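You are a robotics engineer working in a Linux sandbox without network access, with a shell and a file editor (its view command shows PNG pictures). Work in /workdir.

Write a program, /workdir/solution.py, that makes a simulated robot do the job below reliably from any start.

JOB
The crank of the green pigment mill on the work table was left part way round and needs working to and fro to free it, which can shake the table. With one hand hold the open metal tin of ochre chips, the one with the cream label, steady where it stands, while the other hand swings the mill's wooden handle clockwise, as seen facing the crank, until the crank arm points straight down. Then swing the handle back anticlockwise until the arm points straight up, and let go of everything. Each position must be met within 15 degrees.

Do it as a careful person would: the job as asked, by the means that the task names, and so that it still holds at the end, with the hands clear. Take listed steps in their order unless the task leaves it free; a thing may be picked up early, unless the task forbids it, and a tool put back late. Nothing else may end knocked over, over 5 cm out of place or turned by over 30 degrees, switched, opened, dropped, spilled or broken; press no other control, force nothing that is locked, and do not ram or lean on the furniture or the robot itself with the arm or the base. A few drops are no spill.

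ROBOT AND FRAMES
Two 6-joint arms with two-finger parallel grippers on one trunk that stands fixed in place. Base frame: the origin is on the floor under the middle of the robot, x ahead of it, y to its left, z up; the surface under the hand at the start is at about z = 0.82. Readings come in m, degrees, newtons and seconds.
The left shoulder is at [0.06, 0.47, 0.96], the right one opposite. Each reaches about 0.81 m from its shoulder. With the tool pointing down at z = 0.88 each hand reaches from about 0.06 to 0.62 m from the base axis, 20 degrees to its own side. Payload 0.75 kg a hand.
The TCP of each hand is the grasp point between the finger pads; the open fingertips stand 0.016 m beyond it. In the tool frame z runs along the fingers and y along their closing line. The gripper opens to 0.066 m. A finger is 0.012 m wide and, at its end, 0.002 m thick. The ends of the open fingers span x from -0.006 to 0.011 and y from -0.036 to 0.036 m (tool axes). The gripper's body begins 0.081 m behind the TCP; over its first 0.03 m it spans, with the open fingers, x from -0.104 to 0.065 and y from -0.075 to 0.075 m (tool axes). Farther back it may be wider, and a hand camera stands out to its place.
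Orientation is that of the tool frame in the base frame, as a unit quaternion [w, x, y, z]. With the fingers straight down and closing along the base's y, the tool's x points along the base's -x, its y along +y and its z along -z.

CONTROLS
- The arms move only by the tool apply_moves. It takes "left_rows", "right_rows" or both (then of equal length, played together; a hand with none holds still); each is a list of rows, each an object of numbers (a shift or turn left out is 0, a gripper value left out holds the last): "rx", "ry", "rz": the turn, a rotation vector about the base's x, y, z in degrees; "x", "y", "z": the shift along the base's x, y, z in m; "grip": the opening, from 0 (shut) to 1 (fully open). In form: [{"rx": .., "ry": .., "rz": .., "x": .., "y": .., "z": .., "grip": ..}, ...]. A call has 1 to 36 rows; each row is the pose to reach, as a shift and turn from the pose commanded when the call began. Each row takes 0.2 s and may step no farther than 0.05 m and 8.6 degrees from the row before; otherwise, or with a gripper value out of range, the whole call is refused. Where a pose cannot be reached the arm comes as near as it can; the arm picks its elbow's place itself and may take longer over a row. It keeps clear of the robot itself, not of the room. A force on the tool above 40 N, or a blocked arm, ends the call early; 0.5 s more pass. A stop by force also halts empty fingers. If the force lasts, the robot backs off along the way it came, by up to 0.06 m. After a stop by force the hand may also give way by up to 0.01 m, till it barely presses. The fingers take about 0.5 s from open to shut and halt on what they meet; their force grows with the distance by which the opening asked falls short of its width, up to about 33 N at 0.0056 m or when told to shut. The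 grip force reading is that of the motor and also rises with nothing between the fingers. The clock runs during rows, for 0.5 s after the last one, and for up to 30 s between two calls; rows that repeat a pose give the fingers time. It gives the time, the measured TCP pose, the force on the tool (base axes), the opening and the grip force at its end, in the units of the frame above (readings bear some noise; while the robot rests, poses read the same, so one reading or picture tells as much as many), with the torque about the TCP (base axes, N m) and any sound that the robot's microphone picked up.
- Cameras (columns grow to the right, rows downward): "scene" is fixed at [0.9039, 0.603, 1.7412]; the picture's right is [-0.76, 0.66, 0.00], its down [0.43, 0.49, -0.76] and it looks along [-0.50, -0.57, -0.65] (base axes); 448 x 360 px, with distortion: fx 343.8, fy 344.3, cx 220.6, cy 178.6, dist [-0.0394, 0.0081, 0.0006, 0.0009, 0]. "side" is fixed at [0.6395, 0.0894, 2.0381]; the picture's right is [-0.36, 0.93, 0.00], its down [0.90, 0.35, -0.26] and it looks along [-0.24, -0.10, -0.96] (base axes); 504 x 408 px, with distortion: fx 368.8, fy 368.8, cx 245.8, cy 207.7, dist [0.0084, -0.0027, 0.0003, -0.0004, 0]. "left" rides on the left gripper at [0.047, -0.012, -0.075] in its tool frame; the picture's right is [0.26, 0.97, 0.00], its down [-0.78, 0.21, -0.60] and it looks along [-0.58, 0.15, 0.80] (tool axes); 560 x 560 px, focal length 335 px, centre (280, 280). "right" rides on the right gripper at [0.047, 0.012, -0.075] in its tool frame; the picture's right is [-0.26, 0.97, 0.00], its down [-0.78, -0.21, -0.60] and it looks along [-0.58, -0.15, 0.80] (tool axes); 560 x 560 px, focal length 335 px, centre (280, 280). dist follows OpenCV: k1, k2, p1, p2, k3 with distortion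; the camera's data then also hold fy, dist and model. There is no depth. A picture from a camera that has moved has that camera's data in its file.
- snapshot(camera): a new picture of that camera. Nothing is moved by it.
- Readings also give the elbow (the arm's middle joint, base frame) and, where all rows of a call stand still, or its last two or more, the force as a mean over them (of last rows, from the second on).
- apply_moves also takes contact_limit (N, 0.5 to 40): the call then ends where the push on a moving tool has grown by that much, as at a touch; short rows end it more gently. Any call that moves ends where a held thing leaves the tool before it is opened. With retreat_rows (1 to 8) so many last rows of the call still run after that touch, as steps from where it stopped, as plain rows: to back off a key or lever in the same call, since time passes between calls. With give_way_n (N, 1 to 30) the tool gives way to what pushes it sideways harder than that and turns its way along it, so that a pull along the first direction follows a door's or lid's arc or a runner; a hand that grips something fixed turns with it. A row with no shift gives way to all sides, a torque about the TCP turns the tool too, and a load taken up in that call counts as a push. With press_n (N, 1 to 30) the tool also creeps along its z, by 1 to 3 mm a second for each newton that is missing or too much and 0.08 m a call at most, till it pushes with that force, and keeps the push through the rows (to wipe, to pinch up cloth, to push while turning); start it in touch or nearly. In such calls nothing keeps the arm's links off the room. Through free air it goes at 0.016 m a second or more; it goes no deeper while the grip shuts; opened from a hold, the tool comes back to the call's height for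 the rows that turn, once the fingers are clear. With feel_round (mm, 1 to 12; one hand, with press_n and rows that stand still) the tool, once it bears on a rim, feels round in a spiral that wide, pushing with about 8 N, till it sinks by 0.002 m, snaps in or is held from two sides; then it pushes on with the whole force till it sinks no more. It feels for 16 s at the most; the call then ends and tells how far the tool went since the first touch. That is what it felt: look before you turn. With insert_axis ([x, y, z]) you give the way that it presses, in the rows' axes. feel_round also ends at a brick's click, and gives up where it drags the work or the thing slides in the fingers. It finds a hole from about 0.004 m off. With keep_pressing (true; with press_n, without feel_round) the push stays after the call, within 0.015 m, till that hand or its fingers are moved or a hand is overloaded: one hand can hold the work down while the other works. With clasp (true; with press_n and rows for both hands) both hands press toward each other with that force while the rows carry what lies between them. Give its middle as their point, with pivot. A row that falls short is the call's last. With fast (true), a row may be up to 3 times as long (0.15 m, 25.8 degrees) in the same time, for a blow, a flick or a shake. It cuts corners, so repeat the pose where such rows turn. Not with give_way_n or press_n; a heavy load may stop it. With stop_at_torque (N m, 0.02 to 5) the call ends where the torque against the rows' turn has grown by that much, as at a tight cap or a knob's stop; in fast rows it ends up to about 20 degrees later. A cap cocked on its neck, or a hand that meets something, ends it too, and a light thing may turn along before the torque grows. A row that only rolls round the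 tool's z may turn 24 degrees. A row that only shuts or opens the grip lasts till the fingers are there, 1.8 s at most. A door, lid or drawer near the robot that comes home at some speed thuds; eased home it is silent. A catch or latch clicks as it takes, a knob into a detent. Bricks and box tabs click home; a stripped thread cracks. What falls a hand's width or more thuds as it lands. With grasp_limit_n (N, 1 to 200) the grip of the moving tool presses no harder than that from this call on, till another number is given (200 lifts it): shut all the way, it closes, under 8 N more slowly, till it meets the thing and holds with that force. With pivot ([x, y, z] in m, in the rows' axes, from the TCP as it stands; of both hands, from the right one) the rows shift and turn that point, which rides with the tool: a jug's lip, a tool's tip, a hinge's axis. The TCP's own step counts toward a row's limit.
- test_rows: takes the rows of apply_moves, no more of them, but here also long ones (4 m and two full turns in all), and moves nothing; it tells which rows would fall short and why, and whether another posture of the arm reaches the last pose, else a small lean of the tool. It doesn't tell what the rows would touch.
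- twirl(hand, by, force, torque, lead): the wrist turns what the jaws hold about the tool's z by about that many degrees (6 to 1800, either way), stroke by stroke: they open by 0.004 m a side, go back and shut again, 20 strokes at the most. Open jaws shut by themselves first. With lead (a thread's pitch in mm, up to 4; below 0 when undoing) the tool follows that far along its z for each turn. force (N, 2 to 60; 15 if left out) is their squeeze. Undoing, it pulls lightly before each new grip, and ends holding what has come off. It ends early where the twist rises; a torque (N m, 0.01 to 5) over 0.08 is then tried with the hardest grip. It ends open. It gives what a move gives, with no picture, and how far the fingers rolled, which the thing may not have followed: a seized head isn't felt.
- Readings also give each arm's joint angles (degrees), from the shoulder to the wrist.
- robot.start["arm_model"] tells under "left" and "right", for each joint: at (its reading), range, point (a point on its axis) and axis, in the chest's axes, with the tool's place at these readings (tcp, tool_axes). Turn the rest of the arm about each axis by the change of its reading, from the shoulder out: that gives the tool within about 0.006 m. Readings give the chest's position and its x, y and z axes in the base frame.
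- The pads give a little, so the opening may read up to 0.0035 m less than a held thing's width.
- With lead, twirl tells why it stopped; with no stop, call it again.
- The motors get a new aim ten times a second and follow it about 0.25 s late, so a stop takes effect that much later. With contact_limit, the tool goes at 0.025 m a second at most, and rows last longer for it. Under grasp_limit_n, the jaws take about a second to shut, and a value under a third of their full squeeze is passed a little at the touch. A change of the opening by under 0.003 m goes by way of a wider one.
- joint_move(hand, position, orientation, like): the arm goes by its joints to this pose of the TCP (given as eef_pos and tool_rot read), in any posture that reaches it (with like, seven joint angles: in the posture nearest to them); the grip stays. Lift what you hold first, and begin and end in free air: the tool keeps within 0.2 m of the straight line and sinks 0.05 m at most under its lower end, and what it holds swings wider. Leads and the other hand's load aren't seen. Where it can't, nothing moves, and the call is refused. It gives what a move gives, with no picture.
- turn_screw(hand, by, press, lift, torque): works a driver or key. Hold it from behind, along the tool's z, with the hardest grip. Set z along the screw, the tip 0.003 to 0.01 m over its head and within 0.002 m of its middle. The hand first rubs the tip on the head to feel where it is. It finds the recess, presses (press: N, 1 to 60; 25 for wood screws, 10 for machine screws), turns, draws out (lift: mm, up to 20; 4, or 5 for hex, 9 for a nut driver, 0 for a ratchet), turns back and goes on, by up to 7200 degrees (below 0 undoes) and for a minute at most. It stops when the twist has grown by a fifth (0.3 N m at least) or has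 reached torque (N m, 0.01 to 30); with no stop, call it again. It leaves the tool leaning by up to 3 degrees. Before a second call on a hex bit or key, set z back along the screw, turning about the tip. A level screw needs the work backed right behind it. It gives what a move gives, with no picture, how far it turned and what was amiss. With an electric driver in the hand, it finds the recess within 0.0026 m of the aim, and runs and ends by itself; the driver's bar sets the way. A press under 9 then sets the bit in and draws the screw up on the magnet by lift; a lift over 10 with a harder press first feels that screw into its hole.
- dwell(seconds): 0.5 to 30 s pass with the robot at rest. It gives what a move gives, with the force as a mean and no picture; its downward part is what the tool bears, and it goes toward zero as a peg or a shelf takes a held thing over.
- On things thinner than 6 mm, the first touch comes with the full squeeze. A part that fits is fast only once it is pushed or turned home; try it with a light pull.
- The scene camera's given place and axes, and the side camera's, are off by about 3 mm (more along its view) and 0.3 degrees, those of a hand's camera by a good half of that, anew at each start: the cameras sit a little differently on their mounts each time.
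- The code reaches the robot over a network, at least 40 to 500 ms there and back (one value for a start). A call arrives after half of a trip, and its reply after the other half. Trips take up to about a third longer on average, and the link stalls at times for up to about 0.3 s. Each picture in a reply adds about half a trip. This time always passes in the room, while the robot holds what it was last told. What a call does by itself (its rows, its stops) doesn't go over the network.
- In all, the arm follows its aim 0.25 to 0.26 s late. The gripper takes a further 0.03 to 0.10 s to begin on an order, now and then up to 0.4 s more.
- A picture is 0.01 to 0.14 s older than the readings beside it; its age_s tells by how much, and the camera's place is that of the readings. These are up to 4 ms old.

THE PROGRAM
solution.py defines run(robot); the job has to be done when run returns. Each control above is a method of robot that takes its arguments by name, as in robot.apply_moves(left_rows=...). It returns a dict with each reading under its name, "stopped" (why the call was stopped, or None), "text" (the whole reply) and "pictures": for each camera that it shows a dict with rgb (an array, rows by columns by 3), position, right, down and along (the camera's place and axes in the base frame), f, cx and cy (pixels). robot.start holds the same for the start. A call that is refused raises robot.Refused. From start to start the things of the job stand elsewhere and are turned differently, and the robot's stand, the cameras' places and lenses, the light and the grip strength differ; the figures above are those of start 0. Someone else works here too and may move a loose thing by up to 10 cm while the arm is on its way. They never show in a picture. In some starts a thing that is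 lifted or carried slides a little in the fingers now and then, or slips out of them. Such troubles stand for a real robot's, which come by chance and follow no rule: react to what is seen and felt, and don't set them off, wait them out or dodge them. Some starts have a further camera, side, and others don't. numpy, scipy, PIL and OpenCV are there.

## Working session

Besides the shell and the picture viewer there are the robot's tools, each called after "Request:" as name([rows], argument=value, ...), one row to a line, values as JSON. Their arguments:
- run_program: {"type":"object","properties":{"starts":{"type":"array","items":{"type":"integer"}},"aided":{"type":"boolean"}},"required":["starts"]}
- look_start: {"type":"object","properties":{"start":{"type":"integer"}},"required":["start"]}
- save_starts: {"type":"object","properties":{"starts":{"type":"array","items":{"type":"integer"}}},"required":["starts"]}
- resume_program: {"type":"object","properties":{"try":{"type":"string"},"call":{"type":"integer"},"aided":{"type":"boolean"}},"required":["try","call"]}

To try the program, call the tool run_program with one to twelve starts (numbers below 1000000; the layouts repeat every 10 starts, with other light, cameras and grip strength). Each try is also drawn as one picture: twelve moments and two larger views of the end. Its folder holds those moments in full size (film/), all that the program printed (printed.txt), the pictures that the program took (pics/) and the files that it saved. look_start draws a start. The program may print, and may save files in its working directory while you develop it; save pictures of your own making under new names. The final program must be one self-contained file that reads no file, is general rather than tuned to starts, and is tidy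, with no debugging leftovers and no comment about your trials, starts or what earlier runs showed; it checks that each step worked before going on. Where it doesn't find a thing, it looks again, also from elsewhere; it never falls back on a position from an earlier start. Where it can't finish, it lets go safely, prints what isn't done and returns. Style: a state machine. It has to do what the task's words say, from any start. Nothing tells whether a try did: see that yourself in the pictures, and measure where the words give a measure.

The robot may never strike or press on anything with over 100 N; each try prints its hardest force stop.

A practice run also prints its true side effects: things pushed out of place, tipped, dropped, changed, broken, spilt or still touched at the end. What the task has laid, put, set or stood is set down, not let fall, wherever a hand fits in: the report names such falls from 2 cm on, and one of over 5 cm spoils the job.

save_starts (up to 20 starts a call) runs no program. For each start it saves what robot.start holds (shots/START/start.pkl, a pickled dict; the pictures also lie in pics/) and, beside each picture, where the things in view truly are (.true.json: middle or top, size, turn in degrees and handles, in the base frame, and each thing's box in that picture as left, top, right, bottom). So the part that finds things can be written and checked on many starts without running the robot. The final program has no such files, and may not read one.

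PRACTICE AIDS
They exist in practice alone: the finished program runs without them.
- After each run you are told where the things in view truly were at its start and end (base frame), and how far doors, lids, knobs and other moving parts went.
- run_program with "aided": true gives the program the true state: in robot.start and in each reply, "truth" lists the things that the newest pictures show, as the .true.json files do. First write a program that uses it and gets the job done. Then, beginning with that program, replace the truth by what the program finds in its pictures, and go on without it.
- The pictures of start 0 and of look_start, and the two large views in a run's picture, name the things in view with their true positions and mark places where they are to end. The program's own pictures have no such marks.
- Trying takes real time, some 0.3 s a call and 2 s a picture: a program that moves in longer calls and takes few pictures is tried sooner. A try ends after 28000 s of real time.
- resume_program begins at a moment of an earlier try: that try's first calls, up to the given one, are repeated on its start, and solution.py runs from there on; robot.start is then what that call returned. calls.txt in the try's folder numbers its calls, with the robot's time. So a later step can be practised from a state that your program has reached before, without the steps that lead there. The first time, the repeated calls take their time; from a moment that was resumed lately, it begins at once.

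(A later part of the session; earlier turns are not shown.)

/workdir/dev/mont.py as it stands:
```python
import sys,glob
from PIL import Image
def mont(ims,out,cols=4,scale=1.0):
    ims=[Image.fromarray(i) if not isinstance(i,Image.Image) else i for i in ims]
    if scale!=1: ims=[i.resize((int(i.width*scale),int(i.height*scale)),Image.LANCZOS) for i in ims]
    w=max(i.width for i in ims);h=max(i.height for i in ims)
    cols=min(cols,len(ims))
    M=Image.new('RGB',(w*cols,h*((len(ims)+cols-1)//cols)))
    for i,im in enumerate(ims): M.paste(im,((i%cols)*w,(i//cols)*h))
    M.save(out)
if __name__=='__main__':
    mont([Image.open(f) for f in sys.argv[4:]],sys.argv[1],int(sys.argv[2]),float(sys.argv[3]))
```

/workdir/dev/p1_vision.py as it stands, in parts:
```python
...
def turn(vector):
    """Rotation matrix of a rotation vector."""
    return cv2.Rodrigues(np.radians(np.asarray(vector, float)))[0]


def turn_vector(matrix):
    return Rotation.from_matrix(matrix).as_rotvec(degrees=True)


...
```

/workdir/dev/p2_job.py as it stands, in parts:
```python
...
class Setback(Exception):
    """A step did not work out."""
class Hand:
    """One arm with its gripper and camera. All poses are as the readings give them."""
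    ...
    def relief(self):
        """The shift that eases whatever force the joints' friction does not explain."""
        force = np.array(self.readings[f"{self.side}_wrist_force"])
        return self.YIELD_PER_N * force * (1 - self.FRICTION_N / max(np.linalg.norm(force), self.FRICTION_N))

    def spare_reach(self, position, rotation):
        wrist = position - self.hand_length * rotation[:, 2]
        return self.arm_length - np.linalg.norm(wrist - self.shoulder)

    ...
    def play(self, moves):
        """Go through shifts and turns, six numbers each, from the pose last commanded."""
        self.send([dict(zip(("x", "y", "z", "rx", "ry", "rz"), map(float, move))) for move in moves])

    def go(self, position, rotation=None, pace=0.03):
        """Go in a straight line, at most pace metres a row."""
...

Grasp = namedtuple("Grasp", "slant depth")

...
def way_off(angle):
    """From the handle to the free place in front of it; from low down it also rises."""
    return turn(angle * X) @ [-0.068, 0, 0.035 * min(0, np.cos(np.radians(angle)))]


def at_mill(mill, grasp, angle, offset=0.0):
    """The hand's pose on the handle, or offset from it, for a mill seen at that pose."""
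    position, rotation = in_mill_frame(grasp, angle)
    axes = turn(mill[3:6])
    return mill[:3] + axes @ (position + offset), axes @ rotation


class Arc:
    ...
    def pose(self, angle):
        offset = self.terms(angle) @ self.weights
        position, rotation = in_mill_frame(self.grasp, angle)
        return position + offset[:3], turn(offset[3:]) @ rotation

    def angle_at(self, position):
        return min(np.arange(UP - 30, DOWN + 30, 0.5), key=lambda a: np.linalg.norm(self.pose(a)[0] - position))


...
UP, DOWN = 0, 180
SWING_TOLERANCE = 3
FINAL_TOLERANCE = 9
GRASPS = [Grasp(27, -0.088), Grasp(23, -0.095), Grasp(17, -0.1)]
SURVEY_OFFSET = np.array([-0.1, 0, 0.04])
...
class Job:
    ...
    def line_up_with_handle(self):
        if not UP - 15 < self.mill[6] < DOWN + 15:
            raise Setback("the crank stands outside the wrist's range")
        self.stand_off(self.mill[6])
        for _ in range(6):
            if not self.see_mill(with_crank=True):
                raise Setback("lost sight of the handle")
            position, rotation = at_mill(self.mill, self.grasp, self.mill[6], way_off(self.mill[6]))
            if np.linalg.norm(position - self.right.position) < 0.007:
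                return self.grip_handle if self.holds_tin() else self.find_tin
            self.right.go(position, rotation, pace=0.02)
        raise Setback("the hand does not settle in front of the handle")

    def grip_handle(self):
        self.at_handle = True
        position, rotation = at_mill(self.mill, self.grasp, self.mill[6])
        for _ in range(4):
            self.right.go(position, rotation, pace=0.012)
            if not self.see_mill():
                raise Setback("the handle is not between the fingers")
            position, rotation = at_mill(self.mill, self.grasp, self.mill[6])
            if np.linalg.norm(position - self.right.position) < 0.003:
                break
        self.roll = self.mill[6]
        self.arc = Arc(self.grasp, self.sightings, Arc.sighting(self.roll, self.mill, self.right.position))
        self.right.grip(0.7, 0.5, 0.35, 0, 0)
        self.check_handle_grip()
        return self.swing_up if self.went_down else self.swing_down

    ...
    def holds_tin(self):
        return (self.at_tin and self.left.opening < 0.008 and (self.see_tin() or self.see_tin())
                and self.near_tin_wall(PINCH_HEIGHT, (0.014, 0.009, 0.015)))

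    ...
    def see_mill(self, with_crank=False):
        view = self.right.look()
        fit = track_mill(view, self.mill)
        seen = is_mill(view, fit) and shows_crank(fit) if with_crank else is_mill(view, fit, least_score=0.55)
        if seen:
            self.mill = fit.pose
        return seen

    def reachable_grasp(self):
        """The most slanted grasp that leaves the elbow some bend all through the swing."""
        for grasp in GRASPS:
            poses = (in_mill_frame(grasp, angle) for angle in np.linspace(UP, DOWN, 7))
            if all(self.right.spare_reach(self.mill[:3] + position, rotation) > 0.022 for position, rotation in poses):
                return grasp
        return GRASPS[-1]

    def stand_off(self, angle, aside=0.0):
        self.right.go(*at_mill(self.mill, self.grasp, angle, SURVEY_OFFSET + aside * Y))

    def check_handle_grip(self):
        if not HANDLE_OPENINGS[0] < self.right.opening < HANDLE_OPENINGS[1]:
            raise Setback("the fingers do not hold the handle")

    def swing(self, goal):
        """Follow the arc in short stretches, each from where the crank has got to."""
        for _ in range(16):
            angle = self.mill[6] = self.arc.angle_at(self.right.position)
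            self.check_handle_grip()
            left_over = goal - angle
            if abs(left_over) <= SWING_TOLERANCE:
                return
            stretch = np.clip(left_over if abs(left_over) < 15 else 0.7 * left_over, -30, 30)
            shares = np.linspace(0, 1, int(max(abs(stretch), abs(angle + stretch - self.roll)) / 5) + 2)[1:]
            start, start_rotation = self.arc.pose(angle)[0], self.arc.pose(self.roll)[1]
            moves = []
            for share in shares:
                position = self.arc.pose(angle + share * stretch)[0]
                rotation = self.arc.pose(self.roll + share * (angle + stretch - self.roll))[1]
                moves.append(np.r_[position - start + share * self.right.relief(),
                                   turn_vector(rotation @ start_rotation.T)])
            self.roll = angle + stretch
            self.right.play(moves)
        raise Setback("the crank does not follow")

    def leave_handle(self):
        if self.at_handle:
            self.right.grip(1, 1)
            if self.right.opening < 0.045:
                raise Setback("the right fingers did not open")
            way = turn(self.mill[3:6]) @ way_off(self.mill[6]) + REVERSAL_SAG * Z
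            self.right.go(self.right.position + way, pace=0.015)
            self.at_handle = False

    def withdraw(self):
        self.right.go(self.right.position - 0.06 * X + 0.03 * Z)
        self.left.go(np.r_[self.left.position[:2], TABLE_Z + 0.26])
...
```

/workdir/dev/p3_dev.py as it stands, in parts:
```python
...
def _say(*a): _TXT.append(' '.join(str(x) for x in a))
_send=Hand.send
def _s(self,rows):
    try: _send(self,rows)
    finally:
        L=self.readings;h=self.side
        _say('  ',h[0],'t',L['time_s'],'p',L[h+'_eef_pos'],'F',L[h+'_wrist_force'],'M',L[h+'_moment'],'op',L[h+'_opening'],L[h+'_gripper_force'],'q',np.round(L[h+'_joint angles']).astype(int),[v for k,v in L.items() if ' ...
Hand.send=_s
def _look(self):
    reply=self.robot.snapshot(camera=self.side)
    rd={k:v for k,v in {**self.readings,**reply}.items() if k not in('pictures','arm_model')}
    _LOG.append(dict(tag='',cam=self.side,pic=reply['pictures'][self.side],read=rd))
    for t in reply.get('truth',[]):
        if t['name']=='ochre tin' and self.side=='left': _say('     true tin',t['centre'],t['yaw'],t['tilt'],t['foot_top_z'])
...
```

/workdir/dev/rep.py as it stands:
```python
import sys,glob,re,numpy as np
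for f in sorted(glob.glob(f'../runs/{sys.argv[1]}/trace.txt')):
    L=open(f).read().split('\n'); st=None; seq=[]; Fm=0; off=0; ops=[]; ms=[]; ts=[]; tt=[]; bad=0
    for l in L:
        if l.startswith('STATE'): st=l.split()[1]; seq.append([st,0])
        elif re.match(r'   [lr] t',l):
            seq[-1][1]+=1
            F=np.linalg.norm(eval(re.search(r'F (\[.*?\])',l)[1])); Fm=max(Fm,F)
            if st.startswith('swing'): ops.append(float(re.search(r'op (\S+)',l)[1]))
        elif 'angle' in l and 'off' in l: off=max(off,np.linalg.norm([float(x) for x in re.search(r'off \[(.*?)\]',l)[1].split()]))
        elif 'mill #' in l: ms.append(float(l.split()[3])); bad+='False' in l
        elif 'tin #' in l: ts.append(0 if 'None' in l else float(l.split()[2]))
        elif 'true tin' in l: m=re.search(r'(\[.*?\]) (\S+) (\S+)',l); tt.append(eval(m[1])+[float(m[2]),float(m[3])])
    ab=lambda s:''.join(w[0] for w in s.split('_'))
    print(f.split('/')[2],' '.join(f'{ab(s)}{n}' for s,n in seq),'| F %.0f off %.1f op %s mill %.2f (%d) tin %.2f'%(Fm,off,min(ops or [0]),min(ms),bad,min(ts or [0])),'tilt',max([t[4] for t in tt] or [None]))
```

```bash
cd /workdir/dev; python - <<'E'
def rep(s,a,b):
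    assert s.count(a)==1,(s.count(a),a)
    return s.replace(a,b)
s=open('p2_job.py').read()
s=rep(s,'namedtuple("Grasp", "slant depth")','namedtuple("Grasp", "slant depth spare_reach")')
s=rep(s,"GRASPS = [Grasp(27, -0.088), Grasp(23, -0.095), Grasp(17, -0.1)]","GRASPS = [Grasp(27, -0.09, 0.05), Grasp(23, -0.099, 0.02), Grasp(17, -0.1, 0.0)]")
s=rep(s,'''            if all(self.right.spare_reach(self.mill[:3] + position, rotation) > 0.022 for position, rotation in poses):
''','''            spare = min(self.right.spare_reach(self.mill[:3] + position, rotation) for position, rotation in poses)
            if spare > grasp.spare_reach:
''')
s=rep(s,'''        self.stand_off(self.mill[6])
        for _ in range(6):
            if not self.see_mill(with_crank=True):
                raise Setback("lost sight of the handle")
            position, rotation = at_mill(self.mill, self.grasp, self.mill[6], way_off(self.mill[6]))
            if np.linalg.norm(position - self.right.position) < 0.007:
                return self.grip_handle if self.holds_tin() else self.find_tin
            self.right.go(position, rotation, pace=0.02)
''','''        self.stand_off(self.mill[6])
        for _ in range(7):
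            if not self.see_mill(with_crank=True):
                raise Setback("lost sight of the handle")
            position, rotation = at_mill(self.mill, self.grasp, self.mill[6], way_off(self.mill[6]))
            if not self.correction(position, (0.01, 0.006, 0.007)).any():
                return self.grip_handle if self.holds_tin() else self.find_tin
            self.right.go(position, rotation, pace=0.02)
''')
s=rep(s,'''        position, rotation = at_mill(self.mill, self.grasp, self.mill[6])
        for _ in range(4):
            self.right.go(position, rotation, pace=0.012)
            if not self.see_mill():
                raise Setback("the handle is not between the fingers")
            position, rotation = at_mill(self.mill, self.grasp, self.mill[6])
            if np.linalg.norm(position - self.right.position) < 0.003:
                break
''','''        position, rotation = at_mill(self.mill, self.grasp, self.mill[6])
        shift = position - self.right.position
        for _ in range(4):
            self.right.go(self.right.position + shift, rotation, pace=0.012)
            if not self.see_mill():
                raise Setback("the handle is not between the fingers")
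            position, rotation = at_mill(self.mill, self.grasp, self.mill[6])
            shift = self.correction(position, (0.007, 0.004, 0.005))
            if not shift.any():
                break
''')
s=rep(s,'''    def check_handle_grip(self):
''','''    def correction(self, position, limits):
        """The right hand's way there: along the handle, across the crank arm and along it.

        Parts within their limits are left out, since needless small moves upset the soft joints.
        """
        axes = turn(self.mill[3:6]) @ turn(self.mill[6] * X)
        miss = (position - self.right.position) @ axes
        return axes @ np.where(abs(miss) < limits, 0, miss)

    def check_handle_grip(self):
''')
old=s[s.index("    def swing(self, goal):"):s.index("    def leave_handle(self):")]
new='''    def swing(self, goal):
        """Follow the arc in short stretches, each from where the crank has got to."""
        stops = 0
        for _ in range(18):
            self.check_handle_grip()
            angle = self.mill[6] = self.arc.angle_at(self.right.position)
            left_over = goal - angle
            if abs(left_over) <= SWING_TOLERANCE:
                return
            stretch = np.clip(left_over if abs(left_over) < 15 else 0.7 * left_over, -STRETCH, STRETCH)
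            try:
                self.follow_arc(angle, angle + stretch)
            except Setback:
                # Friction in the stretched arm can trip the force stop; a jam trips it again.
                stops += 1
                self.roll = self.mill[6] = self.arc.angle_at(self.right.position)
                if stops > 1:
                    raise
        raise Setback("the crank does not follow")

    def follow_arc(self, start, end):
        origin, origin_rotation = self.arc.pose(start)[0], self.arc.pose(self.roll)[1]
        rows = int(max(abs(end - start), abs(end - self.roll)) / 5) + 1
        moves = []
        for share in np.linspace(0, 1, rows + 1)[1:]:
            position = self.arc.pose(start + share * (end - start))[0] + share * self.right.relief()
            rotation = self.arc.pose(self.roll + share * (end - self.roll))[1]
            moves.append(np.r_[position - origin, turn_vector(rotation @ origin_rotation.T)])
        self.right.play(moves)
        self.roll = end

'''
s=rep(s,old,new)
s=rep(s,"SWING_TOLERANCE = 3\n","STRETCH = 24\nSWING_TOLERANCE = 3\n")
open('p2_job.py','w').write(s)
E
cat p1_vision.py p2_job.py p3_dev.py > ../solution.py; python -c "import ast;ast.parse(open('../solution.py').read())"
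```

```text
(no output)
```

Request:
run_program(starts=[100,101,102,103,104,105,106,107,108,109,116,119])

```text
start 100: the program ran to its end; ended at 84 s after 60 calls; force stops 0; side effects: none; picture: runs/011_start100/film.png
truly, at the start (base frame, m): ochre tin middle [0.343, 0.271, 0.862], turned 39.0 degrees; mill crank middle [0.726, -0.3, 1.032], turned to 45.0 degrees (shut 0.0, open 360.0); pigment jar middle [0.56, 0.563, 0.843], turned 85.0 degrees; pestle middle [0.56, -0.154, 0.839], turned -78.0 degrees; pigment jar middle [0.598, 0.521, 0.843], turned 170.0 degrees
truly, at the end (base frame, m): ochre tin middle [0.342, 0.271, 0.862], turned 38.0 degrees; mill crank middle [0.726, -0.26, 1.049], turned to -0.4 degrees (shut 0.0, open 360.0); kitchen scale tare button middle [0.526, 0.256, 0.839], slid to -0.0 (shut 0.0, open 0.002); pestle middle [0.56, -0.154, 0.839], turned -78.0 degrees; kitchen scale middle [0.615, 0.306, 0.829], turned -93.0 degrees; teaspoon middle [0.61, 0.161, 0.827], turned 2.0 degrees; mortar middle [0.6, 0.026, 0.865], turned -90.0 degrees
truly, parts that move: mill crank turns from 0 (shut) to 360 (open) degrees: 45 at the start, -0.4 to 178 on the way, -0.4 at the end; kitchen scale tare button slides from 0 (shut) to 2 (open) mm: -0 at the start, -0 to -0 on the way, -0 at the end
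Done.

start 101: the program ran to its end; ended at 86 s after 60 calls; force stops 0; side effects: none; picture: runs/011_start101/film.png
truly, at the start (base frame, m): ochre tin middle [0.442, 0.419, 0.862], turned -6.0 degrees; mill crank middle [0.726, -0.3, 1.032], turned to 45.0 degrees (shut 0.0, open 360.0); pigment jar middle [0.56, 0.563, 0.843], turned 85.0 degrees; pestle middle [0.56, -0.138, 0.839], turned -78.0 degrees
truly, at the end (base frame, m): ochre tin middle [0.442, 0.418, 0.862], turned -7.0 degrees; mill crank middle [0.726, -0.259, 1.049], turned to -0.9 degrees (shut 0.0, open 360.0); kitchen scale tare button middle [0.526, 0.272, 0.839], slid to -0.0 (shut 0.0, open 0.002); kitchen scale middle [0.615, 0.322, 0.829], turned -93.0 degrees; pigment jar middle [0.598, 0.521, 0.843], turned 170.0 degrees; pestle middle [0.56, -0.138, 0.839], turned -78.0 degrees; pigment jar middle [0.56, 0.563, 0.843], turned 85.0 degrees; pigment jar middle [0.638, 0.482, 0.843], turned -50.0 degrees; pigment jar middle [0.63, 0.567, 0.843], turned -110.0 degrees; pigment jar middle [0.671, 0.528, 0.843], turned -70.0 degrees; pigment jar middle [0.594, 0.61, 0.843], turned -70.0 degrees; pigment jar middle [0.702, 0.482, 0.843], turned 10.0 degrees; pigment jar middle [0.551, 0.648, 0.843], turned -35.0 degrees; teaspoon middle [0.61, 0.177, 0.827], turned 2.0 degrees; pigment jar middle [0.685, 0.583, 0.843], turned -150.0 degrees; pigment jar middle [0.647, 0.628, 0.843], turned -80.0 degrees
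truly, parts that move: mill crank turns from 0 (shut) to 360 (open) degrees: 45 at the start, -0.9 to 177.9 on the way, -0.9 at the end; kitchen scale tare button slides from 0 (shut) to 2 (open) mm: -0 at the start, -0 to -0 on the way, -0 at the end
Done.

start 102: the program ran to its end; ended at 96 s after 60 calls; force stops 0; side effects: none; picture: runs/011_start102/film.png
truly, at the start (base frame, m): ochre tin middle [0.347, 0.208, 0.862], turned -97.0 degrees; mill crank middle [0.726, -0.25, 1.032], turned to 45.0 degrees (shut 0.0, open 360.0); pestle middle [0.47, -0.23, 0.839], turned -78.0 degrees; mortar middle [0.51, -0.05, 0.865], turned -90.0 degrees
truly, at the end (base frame, m): ochre tin middle [0.344, 0.205, 0.862], turned -94.0 degrees; mill crank middle [0.726, -0.211, 1.049], turned to 0.8 degrees (shut 0.0, open 360.0); kitchen scale tare button middle [0.436, 0.179, 0.839], slid to -0.0 (shut 0.0, open 0.002); pestle middle [0.47, -0.23, 0.839], turned -78.0 degrees; kitchen scale middle [0.525, 0.23, 0.829], turned -93.0 degrees; mortar middle [0.51, -0.05, 0.865], turned -90.0 degrees; teaspoon middle [0.52, 0.085, 0.827], turned 2.0 degrees
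truly, parts that move: mill crank turns from 0 (shut) to 360 (open) degrees: 45 at the start, 0.8 to 178.5 on the way, 0.8 at the end; kitchen scale tare button slides from 0 (shut) to 2 (open) mm: -0 at the start, -0 to -0 on the way, -0 at the end
Done.

start 103: the program ran to its end; ended at 76 s after 59 calls; force stops 0; side effects: none; picture: runs/011_start103/film.png
truly, at the start (base frame, m): ochre tin middle [0.342, 0.292, 0.862], turned 70.0 degrees; mill crank middle [0.726, -0.2, 1.032], turned to 45.0 degrees (shut 0.0, open 360.0); kitchen scale tare button middle [0.526, 0.324, 0.839], slid to -0.0 (shut 0.0, open 0.002)
truly, at the end (base frame, m): ochre tin middle [0.34, 0.288, 0.862], turned 69.0 degrees; mill crank middle [0.726, -0.158, 1.049], turned to -1.7 degrees (shut 0.0, open 360.0); pestle middle [0.56, -0.086, 0.839], turned -78.0 degrees; kitchen scale tare button middle [0.526, 0.324, 0.839], slid to -0.0 (shut 0.0, open 0.002); mortar middle [0.6, 0.094, 0.865], turned -90.0 degrees; kitchen scale middle [0.615, 0.374, 0.829], turned -93.0 degrees; teaspoon middle [0.61, 0.229, 0.827], turned 2.0 degrees
truly, parts that move: mill crank turns from 0 (shut) to 360 (open) degrees: 45 at the start, -1.7 to 179.3 on the way, -1.7 at the end; kitchen scale tare button slides from 0 (shut) to 2 (open) mm: -0 at the start, -0 to -0 on the way, -0 at the end
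Done.

start 104: the program ran to its end; ended at 78 s after 54 calls; force stops 0; side effects: none; picture: runs/011_start104/film.png
truly, at the start (base frame, m): ochre tin middle [0.285, 0.183, 0.862], turned 98.0 degrees; mill crank middle [0.726, -0.4, 1.032], turned to 45.0 degrees (shut 0.0, open 360.0); pestle middle [0.507, -0.38, 0.839], turned -78.0 degrees; pigment jar middle [0.56, 0.463, 0.843], turned 85.0 degrees; pigment jar middle [0.551, 0.548, 0.843], turned -35.0 degrees; mortar middle [0.547, -0.2, 0.865], turned -90.0 degrees; pigment jar middle [0.594, 0.51, 0.843], turned -70.0 degrees
truly, at the end (base frame, m): ochre tin middle [0.28, 0.182, 0.862], turned 101.0 degrees; mill crank middle [0.726, -0.36, 1.049], turned to -0.5 degrees (shut 0.0, open 360.0); pestle middle [0.507, -0.38, 0.839], turned -78.0 degrees; mortar middle [0.547, -0.2, 0.865], turned -90.0 degrees; kitchen scale tare button middle [0.473, 0.03, 0.839], slid to -0.0 (shut 0.0, open 0.002); kitchen scale middle [0.562, 0.08, 0.829], turned -93.0 degrees; teaspoon middle [0.557, -0.065, 0.827], turned 2.0 degrees
truly, parts that move: mill crank turns from 0 (shut) to 360 (open) degrees: 45 at the start, -0.5 to 177.7 on the way, -0.5 at the end; kitchen scale tare button slides from 0 (shut) to 2 (open) mm: -0 at the start, -0 to -0 on the way, -0 at the end
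Done.

start 105: the program ran to its end; ended at 86 s after 55 calls; force stops 0; side effects: none; picture: runs/011_start105/film.png
truly, at the start (base frame, m): ochre tin middle [0.305, 0.294, 0.862], turned 62.0 degrees; mill crank middle [0.726, -0.3, 1.032], turned to 45.0 degrees (shut 0.0, open 360.0); pestle middle [0.501, -0.28, 0.839], turned -78.0 degrees; mortar middle [0.541, -0.1, 0.865], turned -90.0 degrees; pigment jar middle [0.56, 0.563, 0.843], turned 85.0 degrees
truly, at the end (base frame, m): ochre tin middle [0.303, 0.293, 0.862], turned 64.0 degrees; mill crank middle [0.726, -0.259, 1.049], turned to -1.5 degrees (shut 0.0, open 360.0); pestle middle [0.501, -0.28, 0.839], turned -78.0 degrees; mortar middle [0.541, -0.1, 0.865], turned -90.0 degrees; kitchen scale tare button middle [0.467, 0.129, 0.839], slid to -0.0 (shut 0.0, open 0.002); kitchen scale middle [0.556, 0.18, 0.829], turned -93.0 degrees; teaspoon middle [0.551, 0.035, 0.827], turned 2.0 degrees
truly, parts that move: mill crank turns from 0 (shut) to 360 (open) degrees: 45 at the start, -1.5 to 175 on the way, -1.5 at the end; kitchen scale tare button slides from 0 (shut) to 2 (open) mm: -0 at the start, -0 to -0 on the way, -0 at the end
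Done.

start 106: the program ran to its end; ended at 81 s after 60 calls; force stops 0; side effects: none; picture: runs/011_start106/film.png
truly, at the start (base frame, m): ochre tin middle [0.397, 0.154, 0.862], turned 173.0 degrees; mill crank middle [0.776, -0.251, 1.032], turned to 45.0 degrees (shut 0.0, open 360.0); pestle middle [0.516, -0.23, 0.839], turned -78.0 degrees; mortar middle [0.556, -0.05, 0.865], turned -90.0 degrees
truly, at the end (base frame, m): ochre tin middle [0.394, 0.154, 0.862], turned 177.0 degrees; mill crank middle [0.776, -0.211, 1.049], turned to 0.6 degrees (shut 0.0, open 360.0); kitchen scale tare button middle [0.482, 0.179, 0.839], slid to -0.0 (shut 0.0, open 0.002); pestle middle [0.516, -0.23, 0.839], turned -78.0 degrees; mortar middle [0.556, -0.05, 0.865], turned -90.0 degrees; kitchen scale middle [0.571, 0.23, 0.829], turned -93.0 degrees; teaspoon middle [0.566, 0.085, 0.827], turned 2.0 degrees
truly, parts that move: mill crank turns from 0 (shut) to 360 (open) degrees: 45 at the start, 0.6 to 181.8 on the way, 0.6 at the end; kitchen scale tare button slides from 0 (shut) to 2 (open) mm: -0 at the start, -0 to -0 on the way, -0 at the end; paper drawer slides from 0 (shut) to 360 (open) mm: 0 at the start, 0 to 0 on the way, 0 at the end
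Done.

start 107: the program ran to its end; ended at 78 s after 59 calls; force stops 0; side effects: none; picture: runs/011_start107/film.png
truly, at the start (base frame, m): ochre tin middle [0.328, 0.161, 0.862], turned -152.0 degrees; mill crank middle [0.726, -0.3, 1.032], turned to 45.0 degrees (shut 0.0, open 360.0); pestle middle [0.523, -0.28, 0.839], turned -78.0 degrees; pigment jar middle [0.56, 0.563, 0.843], turned 85.0 degrees; mortar middle [0.563, -0.1, 0.865], turned -90.0 degrees
truly, at the end (base frame, m): ochre tin middle [0.329, 0.163, 0.862], turned -150.0 degrees; mill crank middle [0.726, -0.26, 1.049], turned to 0.2 degrees (shut 0.0, open 360.0); kitchen scale tare button middle [0.489, 0.13, 0.839], slid to -0.0 (shut 0.0, open 0.002); pestle middle [0.523, -0.28, 0.839], turned -78.0 degrees; mortar middle [0.563, -0.1, 0.865], turned -90.0 degrees; kitchen scale middle [0.578, 0.18, 0.829], turned -93.0 degrees; teaspoon middle [0.573, 0.035, 0.827], turned 2.0 degrees
truly, parts that move: mill crank turns from 0 (shut) to 360 (open) degrees: 45 at the start, 0.2 to 177.9 on the way, 0.2 at the end; kitchen scale tare button slides from 0 (shut) to 2 (open) mm: -0 at the start, -0 to -0 on the way, -0 at the end
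Done.

start 108: the program ran to its end; ended at 82 s after 57 calls; force stops 0; side effects: none; picture: runs/011_start108/film.png
truly, at the start (base frame, m): ochre tin middle [0.384, 0.25, 0.862], turned 94.0 degrees; mill crank middle [0.726, -0.2, 1.032], turned to 45.0 degrees (shut 0.0, open 360.0); pestle middle [0.56, -0.133, 0.839], turned -78.0 degrees; kitchen scale tare button middle [0.526, 0.276, 0.839], slid to -0.0 (shut 0.0, open 0.002)
truly, at the end (base frame, m): ochre tin middle [0.383, 0.248, 0.862], turned 94.0 degrees; mill crank middle [0.726, -0.158, 1.049], turned to -2.4 degrees (shut 0.0, open 360.0); kitchen scale tare button middle [0.526, 0.276, 0.839], slid to -0.0 (shut 0.0, open 0.002); pestle middle [0.56, -0.133, 0.839], turned -78.0 degrees; mortar middle [0.6, 0.047, 0.865], turned -90.0 degrees; kitchen scale middle [0.615, 0.327, 0.829], turned -93.0 degrees; teaspoon middle [0.61, 0.182, 0.827], turned 2.0 degrees
truly, parts that move: mill crank turns from 0 (shut) to 360 (open) degrees: 45 at the start, -2.4 to 179.2 on the way, -2.4 at the end; kitchen scale tare button slides from 0 (shut) to 2 (open) mm: -0 at the start, -0 to -0 on the way, -0 at the end
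Done.

start 109: the program ran to its end; ended at 96 s after 62 calls; force stops 0; side effects: none; picture: runs/011_start109/film.png
truly, at the start (base frame, m): ochre tin middle [0.368, 0.271, 0.862], turned -91.0 degrees; mill crank middle [0.776, -0.25, 1.032], turned to 45.0 degrees (shut 0.0, open 360.0)
truly, at the end (base frame, m): ochre tin middle [0.368, 0.271, 0.862], turned -89.0 degrees; mill crank middle [0.776, -0.209, 1.049], turned to -1.4 degrees (shut 0.0, open 360.0); mortar middle [0.651, -0.096, 0.865], turned -93.0 degrees; pestle middle [0.61, -0.276, 0.839], turned -78.0 degrees; kitchen scale tare button middle [0.576, 0.134, 0.839], slid to -0.0 (shut 0.0, open 0.002); kitchen scale middle [0.665, 0.184, 0.829], turned -93.0 degrees; teaspoon middle [0.66, 0.039, 0.827], turned 2.0 degrees
truly, parts that move: mill crank turns from 0 (shut) to 360 (open) degrees: 45 at the start, -1.4 to 182.4 on the way, -1.4 at the end; kitchen scale tare button slides from 0 (shut) to 2 (open) mm: -0 at the start, -0 to -0 on the way, -0 at the end; paper drawer slides from 0 (shut) to 360 (open) mm: 0 at the start, 0 to 0 on the way, 0 at the end
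Done.

start 116: the program ran to its end; ended at 82 s after 57 calls; force stops 0; side effects: none; picture: runs/011_start116/film.png
truly, at the start (base frame, m): ochre tin middle [0.397, 0.154, 0.862], turned 173.0 degrees; mill crank middle [0.776, -0.25, 1.032], turned to 45.0 degrees (shut 0.0, open 360.0); pestle middle [0.516, -0.23, 0.839], turned -78.0 degrees; mortar middle [0.556, -0.05, 0.865], turned -90.0 degrees
truly, at the end (base frame, m): ochre tin middle [0.397, 0.154, 0.862], turned 175.0 degrees; mill crank middle [0.776, -0.208, 1.049], turned to -2.2 degrees (shut 0.0, open 360.0); kitchen scale tare button middle [0.482, 0.18, 0.839], slid to -0.0 (shut 0.0, open 0.002); pestle middle [0.516, -0.23, 0.839], turned -78.0 degrees; mortar middle [0.556, -0.05, 0.865], turned -90.0 degrees; kitchen scale middle [0.571, 0.23, 0.829], turned -93.0 degrees; teaspoon middle [0.566, 0.085, 0.827], turned 2.0 degrees
truly, parts that move: mill crank turns from 0 (shut) to 360 (open) degrees: 45 at the start, -2.2 to 179 on the way, -2.2 at the end; kitchen scale tare button slides from 0 (shut) to 2 (open) mm: -0 at the start, -0 to -0 on the way, -0 at the end; paper drawer slides from 0 (shut) to 360 (open) mm: 0 at the start, 0 to 0 on the way, 0 at the end
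Done.

start 119: the program ran to its end; ended at 93 s after 64 calls; force stops 0; side effects: none; picture: runs/011_start119/film.png
truly, at the start (base frame, m): ochre tin middle [0.368, 0.271, 0.862], turned -91.0 degrees; mill crank middle [0.776, -0.25, 1.032], turned to 45.0 degrees (shut 0.0, open 360.0)
truly, at the end (base frame, m): ochre tin middle [0.372, 0.271, 0.862], turned -98.0 degrees; mill crank middle [0.776, -0.212, 1.049], turned to 1.7 degrees (shut 0.0, open 360.0); mortar middle [0.642, -0.101, 0.865], turned -95.0 degrees; pestle middle [0.61, -0.276, 0.839], turned -78.0 degrees; kitchen scale tare button middle [0.576, 0.134, 0.839], slid to -0.0 (shut 0.0, open 0.002); kitchen scale middle [0.665, 0.184, 0.829], turned -93.0 degrees; teaspoon middle [0.66, 0.039, 0.827], turned 2.0 degrees
truly, parts that move: mill crank turns from 0 (shut) to 360 (open) degrees: 45 at the start, 1.7 to 179 on the way, 1.7 at the end; kitchen scale tare button slides from 0 (shut) to 2 (open) mm: -0 at the start, -0 to -0 on the way, -0 at the end; paper drawer slides from 0 (shut) to 360 (open) mm: 0 at the start, 0 to 0 on the way, 0 at the end
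Done.
```

```bash
cd /workdir/dev; python rep.py '011*'; python - <<'E'
s=open('p3_dev.py').read()
s=s.replace("Hand.send=_s","""_s0=_s
def _s(self,rows):
    try: _s0(self,rows)
    finally:
        for t in self.readings.get('truth',[]):
            if t['name'] in('mortar','pestle'):
                k=(t['centre'],t['yaw'])
                if _SEEN.get(t['name'])!=k: _say('     MOVED',t['name'],k)
                _SEEN[t['name']]=k
_SEEN={}
Hand.send=_s""")
open('p3_dev.py','w').write(s)
E
cat p1_vision.py p2_job.py p3_dev.py > ../solution.py; python mont.py ../pics/a.png 4 1.0 ../runs/011_start119/film/*.png; ls ../runs/011_start119/film
```

```text
011_start100 fm1 ss5 ft1 hot3 pt2 luwh3 gh3 sd8 su8 ic3 f4 | F 22 off 7.4 op 0.0193 mill 0.75 (0) tin 0.81 tilt None
011_start101 fm1 ss5 ft1 hot4 pt3 luwh3 gh2 sd6 su8 ic3 f4 | F 26 off 5.6 op 0.0209 mill 0.65 (0) tin 0.71 tilt None
011_start102 fm1 ss5 ft1 hot3 pt3 luwh3 gh3 sd6 su8 ic3 f4 | F 25 off 4.3 op 0.022 mill 0.75 (0) tin 0.57 tilt None
011_start103 fm1 ss5 ft1 hot3 pt2 luwh3 gh2 sd7 su10 ic3 f4 | F 28 off 7.5 op 0.0192 mill 0.72 (0) tin 0.78 tilt None
011_start104 fm1 ss5 ft1 hot3 pt2 luwh2 gh2 sd6 su8 ic3 f4 | F 20 off 9.7 op 0.0194 mill 0.76 (0) tin 0.81 tilt None
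011_start105 fm1 ss5 ft1 hot3 pt2 luwh2 gh2 sd7 su8 ic3 f4 | F 23 off 6.2 op 0.02 mill 0.73 (0) tin 0.82 tilt None
011_start106 fm1 ss5 ft1 hot4 pt2 luwh3 gh2 sd6 su10 ic3 f4 | F 28 off 6.3 op 0.0221 mill 0.74 (0) tin 0.65 tilt None
011_start107 fm1 ss5 ft1 hot3 pt2 luwh3 gh2 sd9 su8 ic3 f4 | F 25 off 5.3 op 0.0204 mill 0.73 (0) tin 0.80 tilt None
011_start108 fm1 ss5 ft1 hot3 pt2 luwh3 gh2 sd6 su9 ic3 f4 | F 28 off 6.2 op 0.0226 mill 0.72 (0) tin 0.77 tilt None
011_start109 fm1 ss5 ft1 hot3 pt3 luwh3 gh3 sd6 su10 ic3 f4 | F 36 off 10.5 op 0.0211 mill 0.73 (0) tin 0.80 tilt None
011_start116 fm1 ss5 ft1 hot3 pt3 luwh2 gh2 sd6 su9 ic3 f4 | F 30 off 3.9 op 0.0227 mill 0.76 (0) tin 0.72 tilt None
011_start119 fm1 ss5 ft1 hot3 pt2 luwh3 gh3 sd7 su13 ic3 f4 | F 36 off 13.0 op 0.0182 mill 0.65 (0) tin 0.78 tilt None
00_0s.png
01_12s.png
02_18s.png
03_29s.png
04_36s.png
05_47s.png
06_53s.png
07_64s.png
08_69s.png
09_79s.png
10_85s.png
11_93s.png
```

Request:
run_program(starts=[109,119], aided=true)

```text
start 109: the program ran to its end; ended at 98 s after 61 calls; force stops 0; side effects: none; picture: runs/012_start109/film.png
truly, at the start (base frame, m): ochre tin middle [0.368, 0.271, 0.862], turned -91.0 degrees; mill crank middle [0.776, -0.25, 1.032], turned to 45.0 degrees (shut 0.0, open 360.0)
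truly, at the end (base frame, m): ochre tin middle [0.368, 0.27, 0.862], turned -91.0 degrees; mill crank middle [0.776, -0.208, 1.049], turned to -2.3 degrees (shut 0.0, open 360.0); mortar middle [0.65, -0.096, 0.865], turned -90.0 degrees; pestle middle [0.61, -0.276, 0.839], turned -78.0 degrees; kitchen scale tare button middle [0.576, 0.134, 0.839], slid to -0.0 (shut 0.0, open 0.002); kitchen scale middle [0.665, 0.184, 0.829], turned -93.0 degrees; teaspoon middle [0.66, 0.039, 0.827], turned 2.0 degrees
truly, parts that move: mill crank turns from 0 (shut) to 360 (open) degrees: 45 at the start, -2.3 to 180.7 on the way, -2.3 at the end; kitchen scale tare button slides from 0 (shut) to 2 (open) mm: -0 at the start, -0 to -0 on the way, -0 at the end; paper drawer slides from 0 (shut) to 360 (open) mm: 0 at the start, 0 to 0 on the way, 0 at the end
Done.

start 119: the program ran to its end; ended at 89 s after 62 calls; force stops 1, the hardest at 40 N; side effects: none; picture: runs/012_start119/film.png
truly, at the start (base frame, m): ochre tin middle [0.368, 0.271, 0.862], turned -91.0 degrees; mill crank middle [0.776, -0.25, 1.032], turned to 45.0 degrees (shut 0.0, open 360.0)
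truly, at the end (base frame, m): ochre tin middle [0.372, 0.27, 0.862], turned -98.0 degrees; mill crank middle [0.776, -0.211, 1.049], turned to 1.3 degrees (shut 0.0, open 360.0); mortar middle [0.65, -0.091, 0.865], turned -101.0 degrees; pestle middle [0.61, -0.276, 0.839], turned -78.0 degrees; kitchen scale tare button middle [0.576, 0.134, 0.839], slid to -0.0 (shut 0.0, open 0.002); kitchen scale middle [0.665, 0.184, 0.829], turned -93.0 degrees; teaspoon middle [0.66, 0.039, 0.827], turned 2.0 degrees
truly, parts that move: mill crank turns from 0 (shut) to 360 (open) degrees: 45 at the start, 1.3 to 179.4 on the way, 1.3 at the end; kitchen scale tare button slides from 0 (shut) to 2 (open) mm: -0 at the start, -0 to -0 on the way, -0 at the end; paper drawer slides from 0 (shut) to 360 (open) mm: 0 at the start, 0 to 0 on the way, 0 at the end
Done.
```

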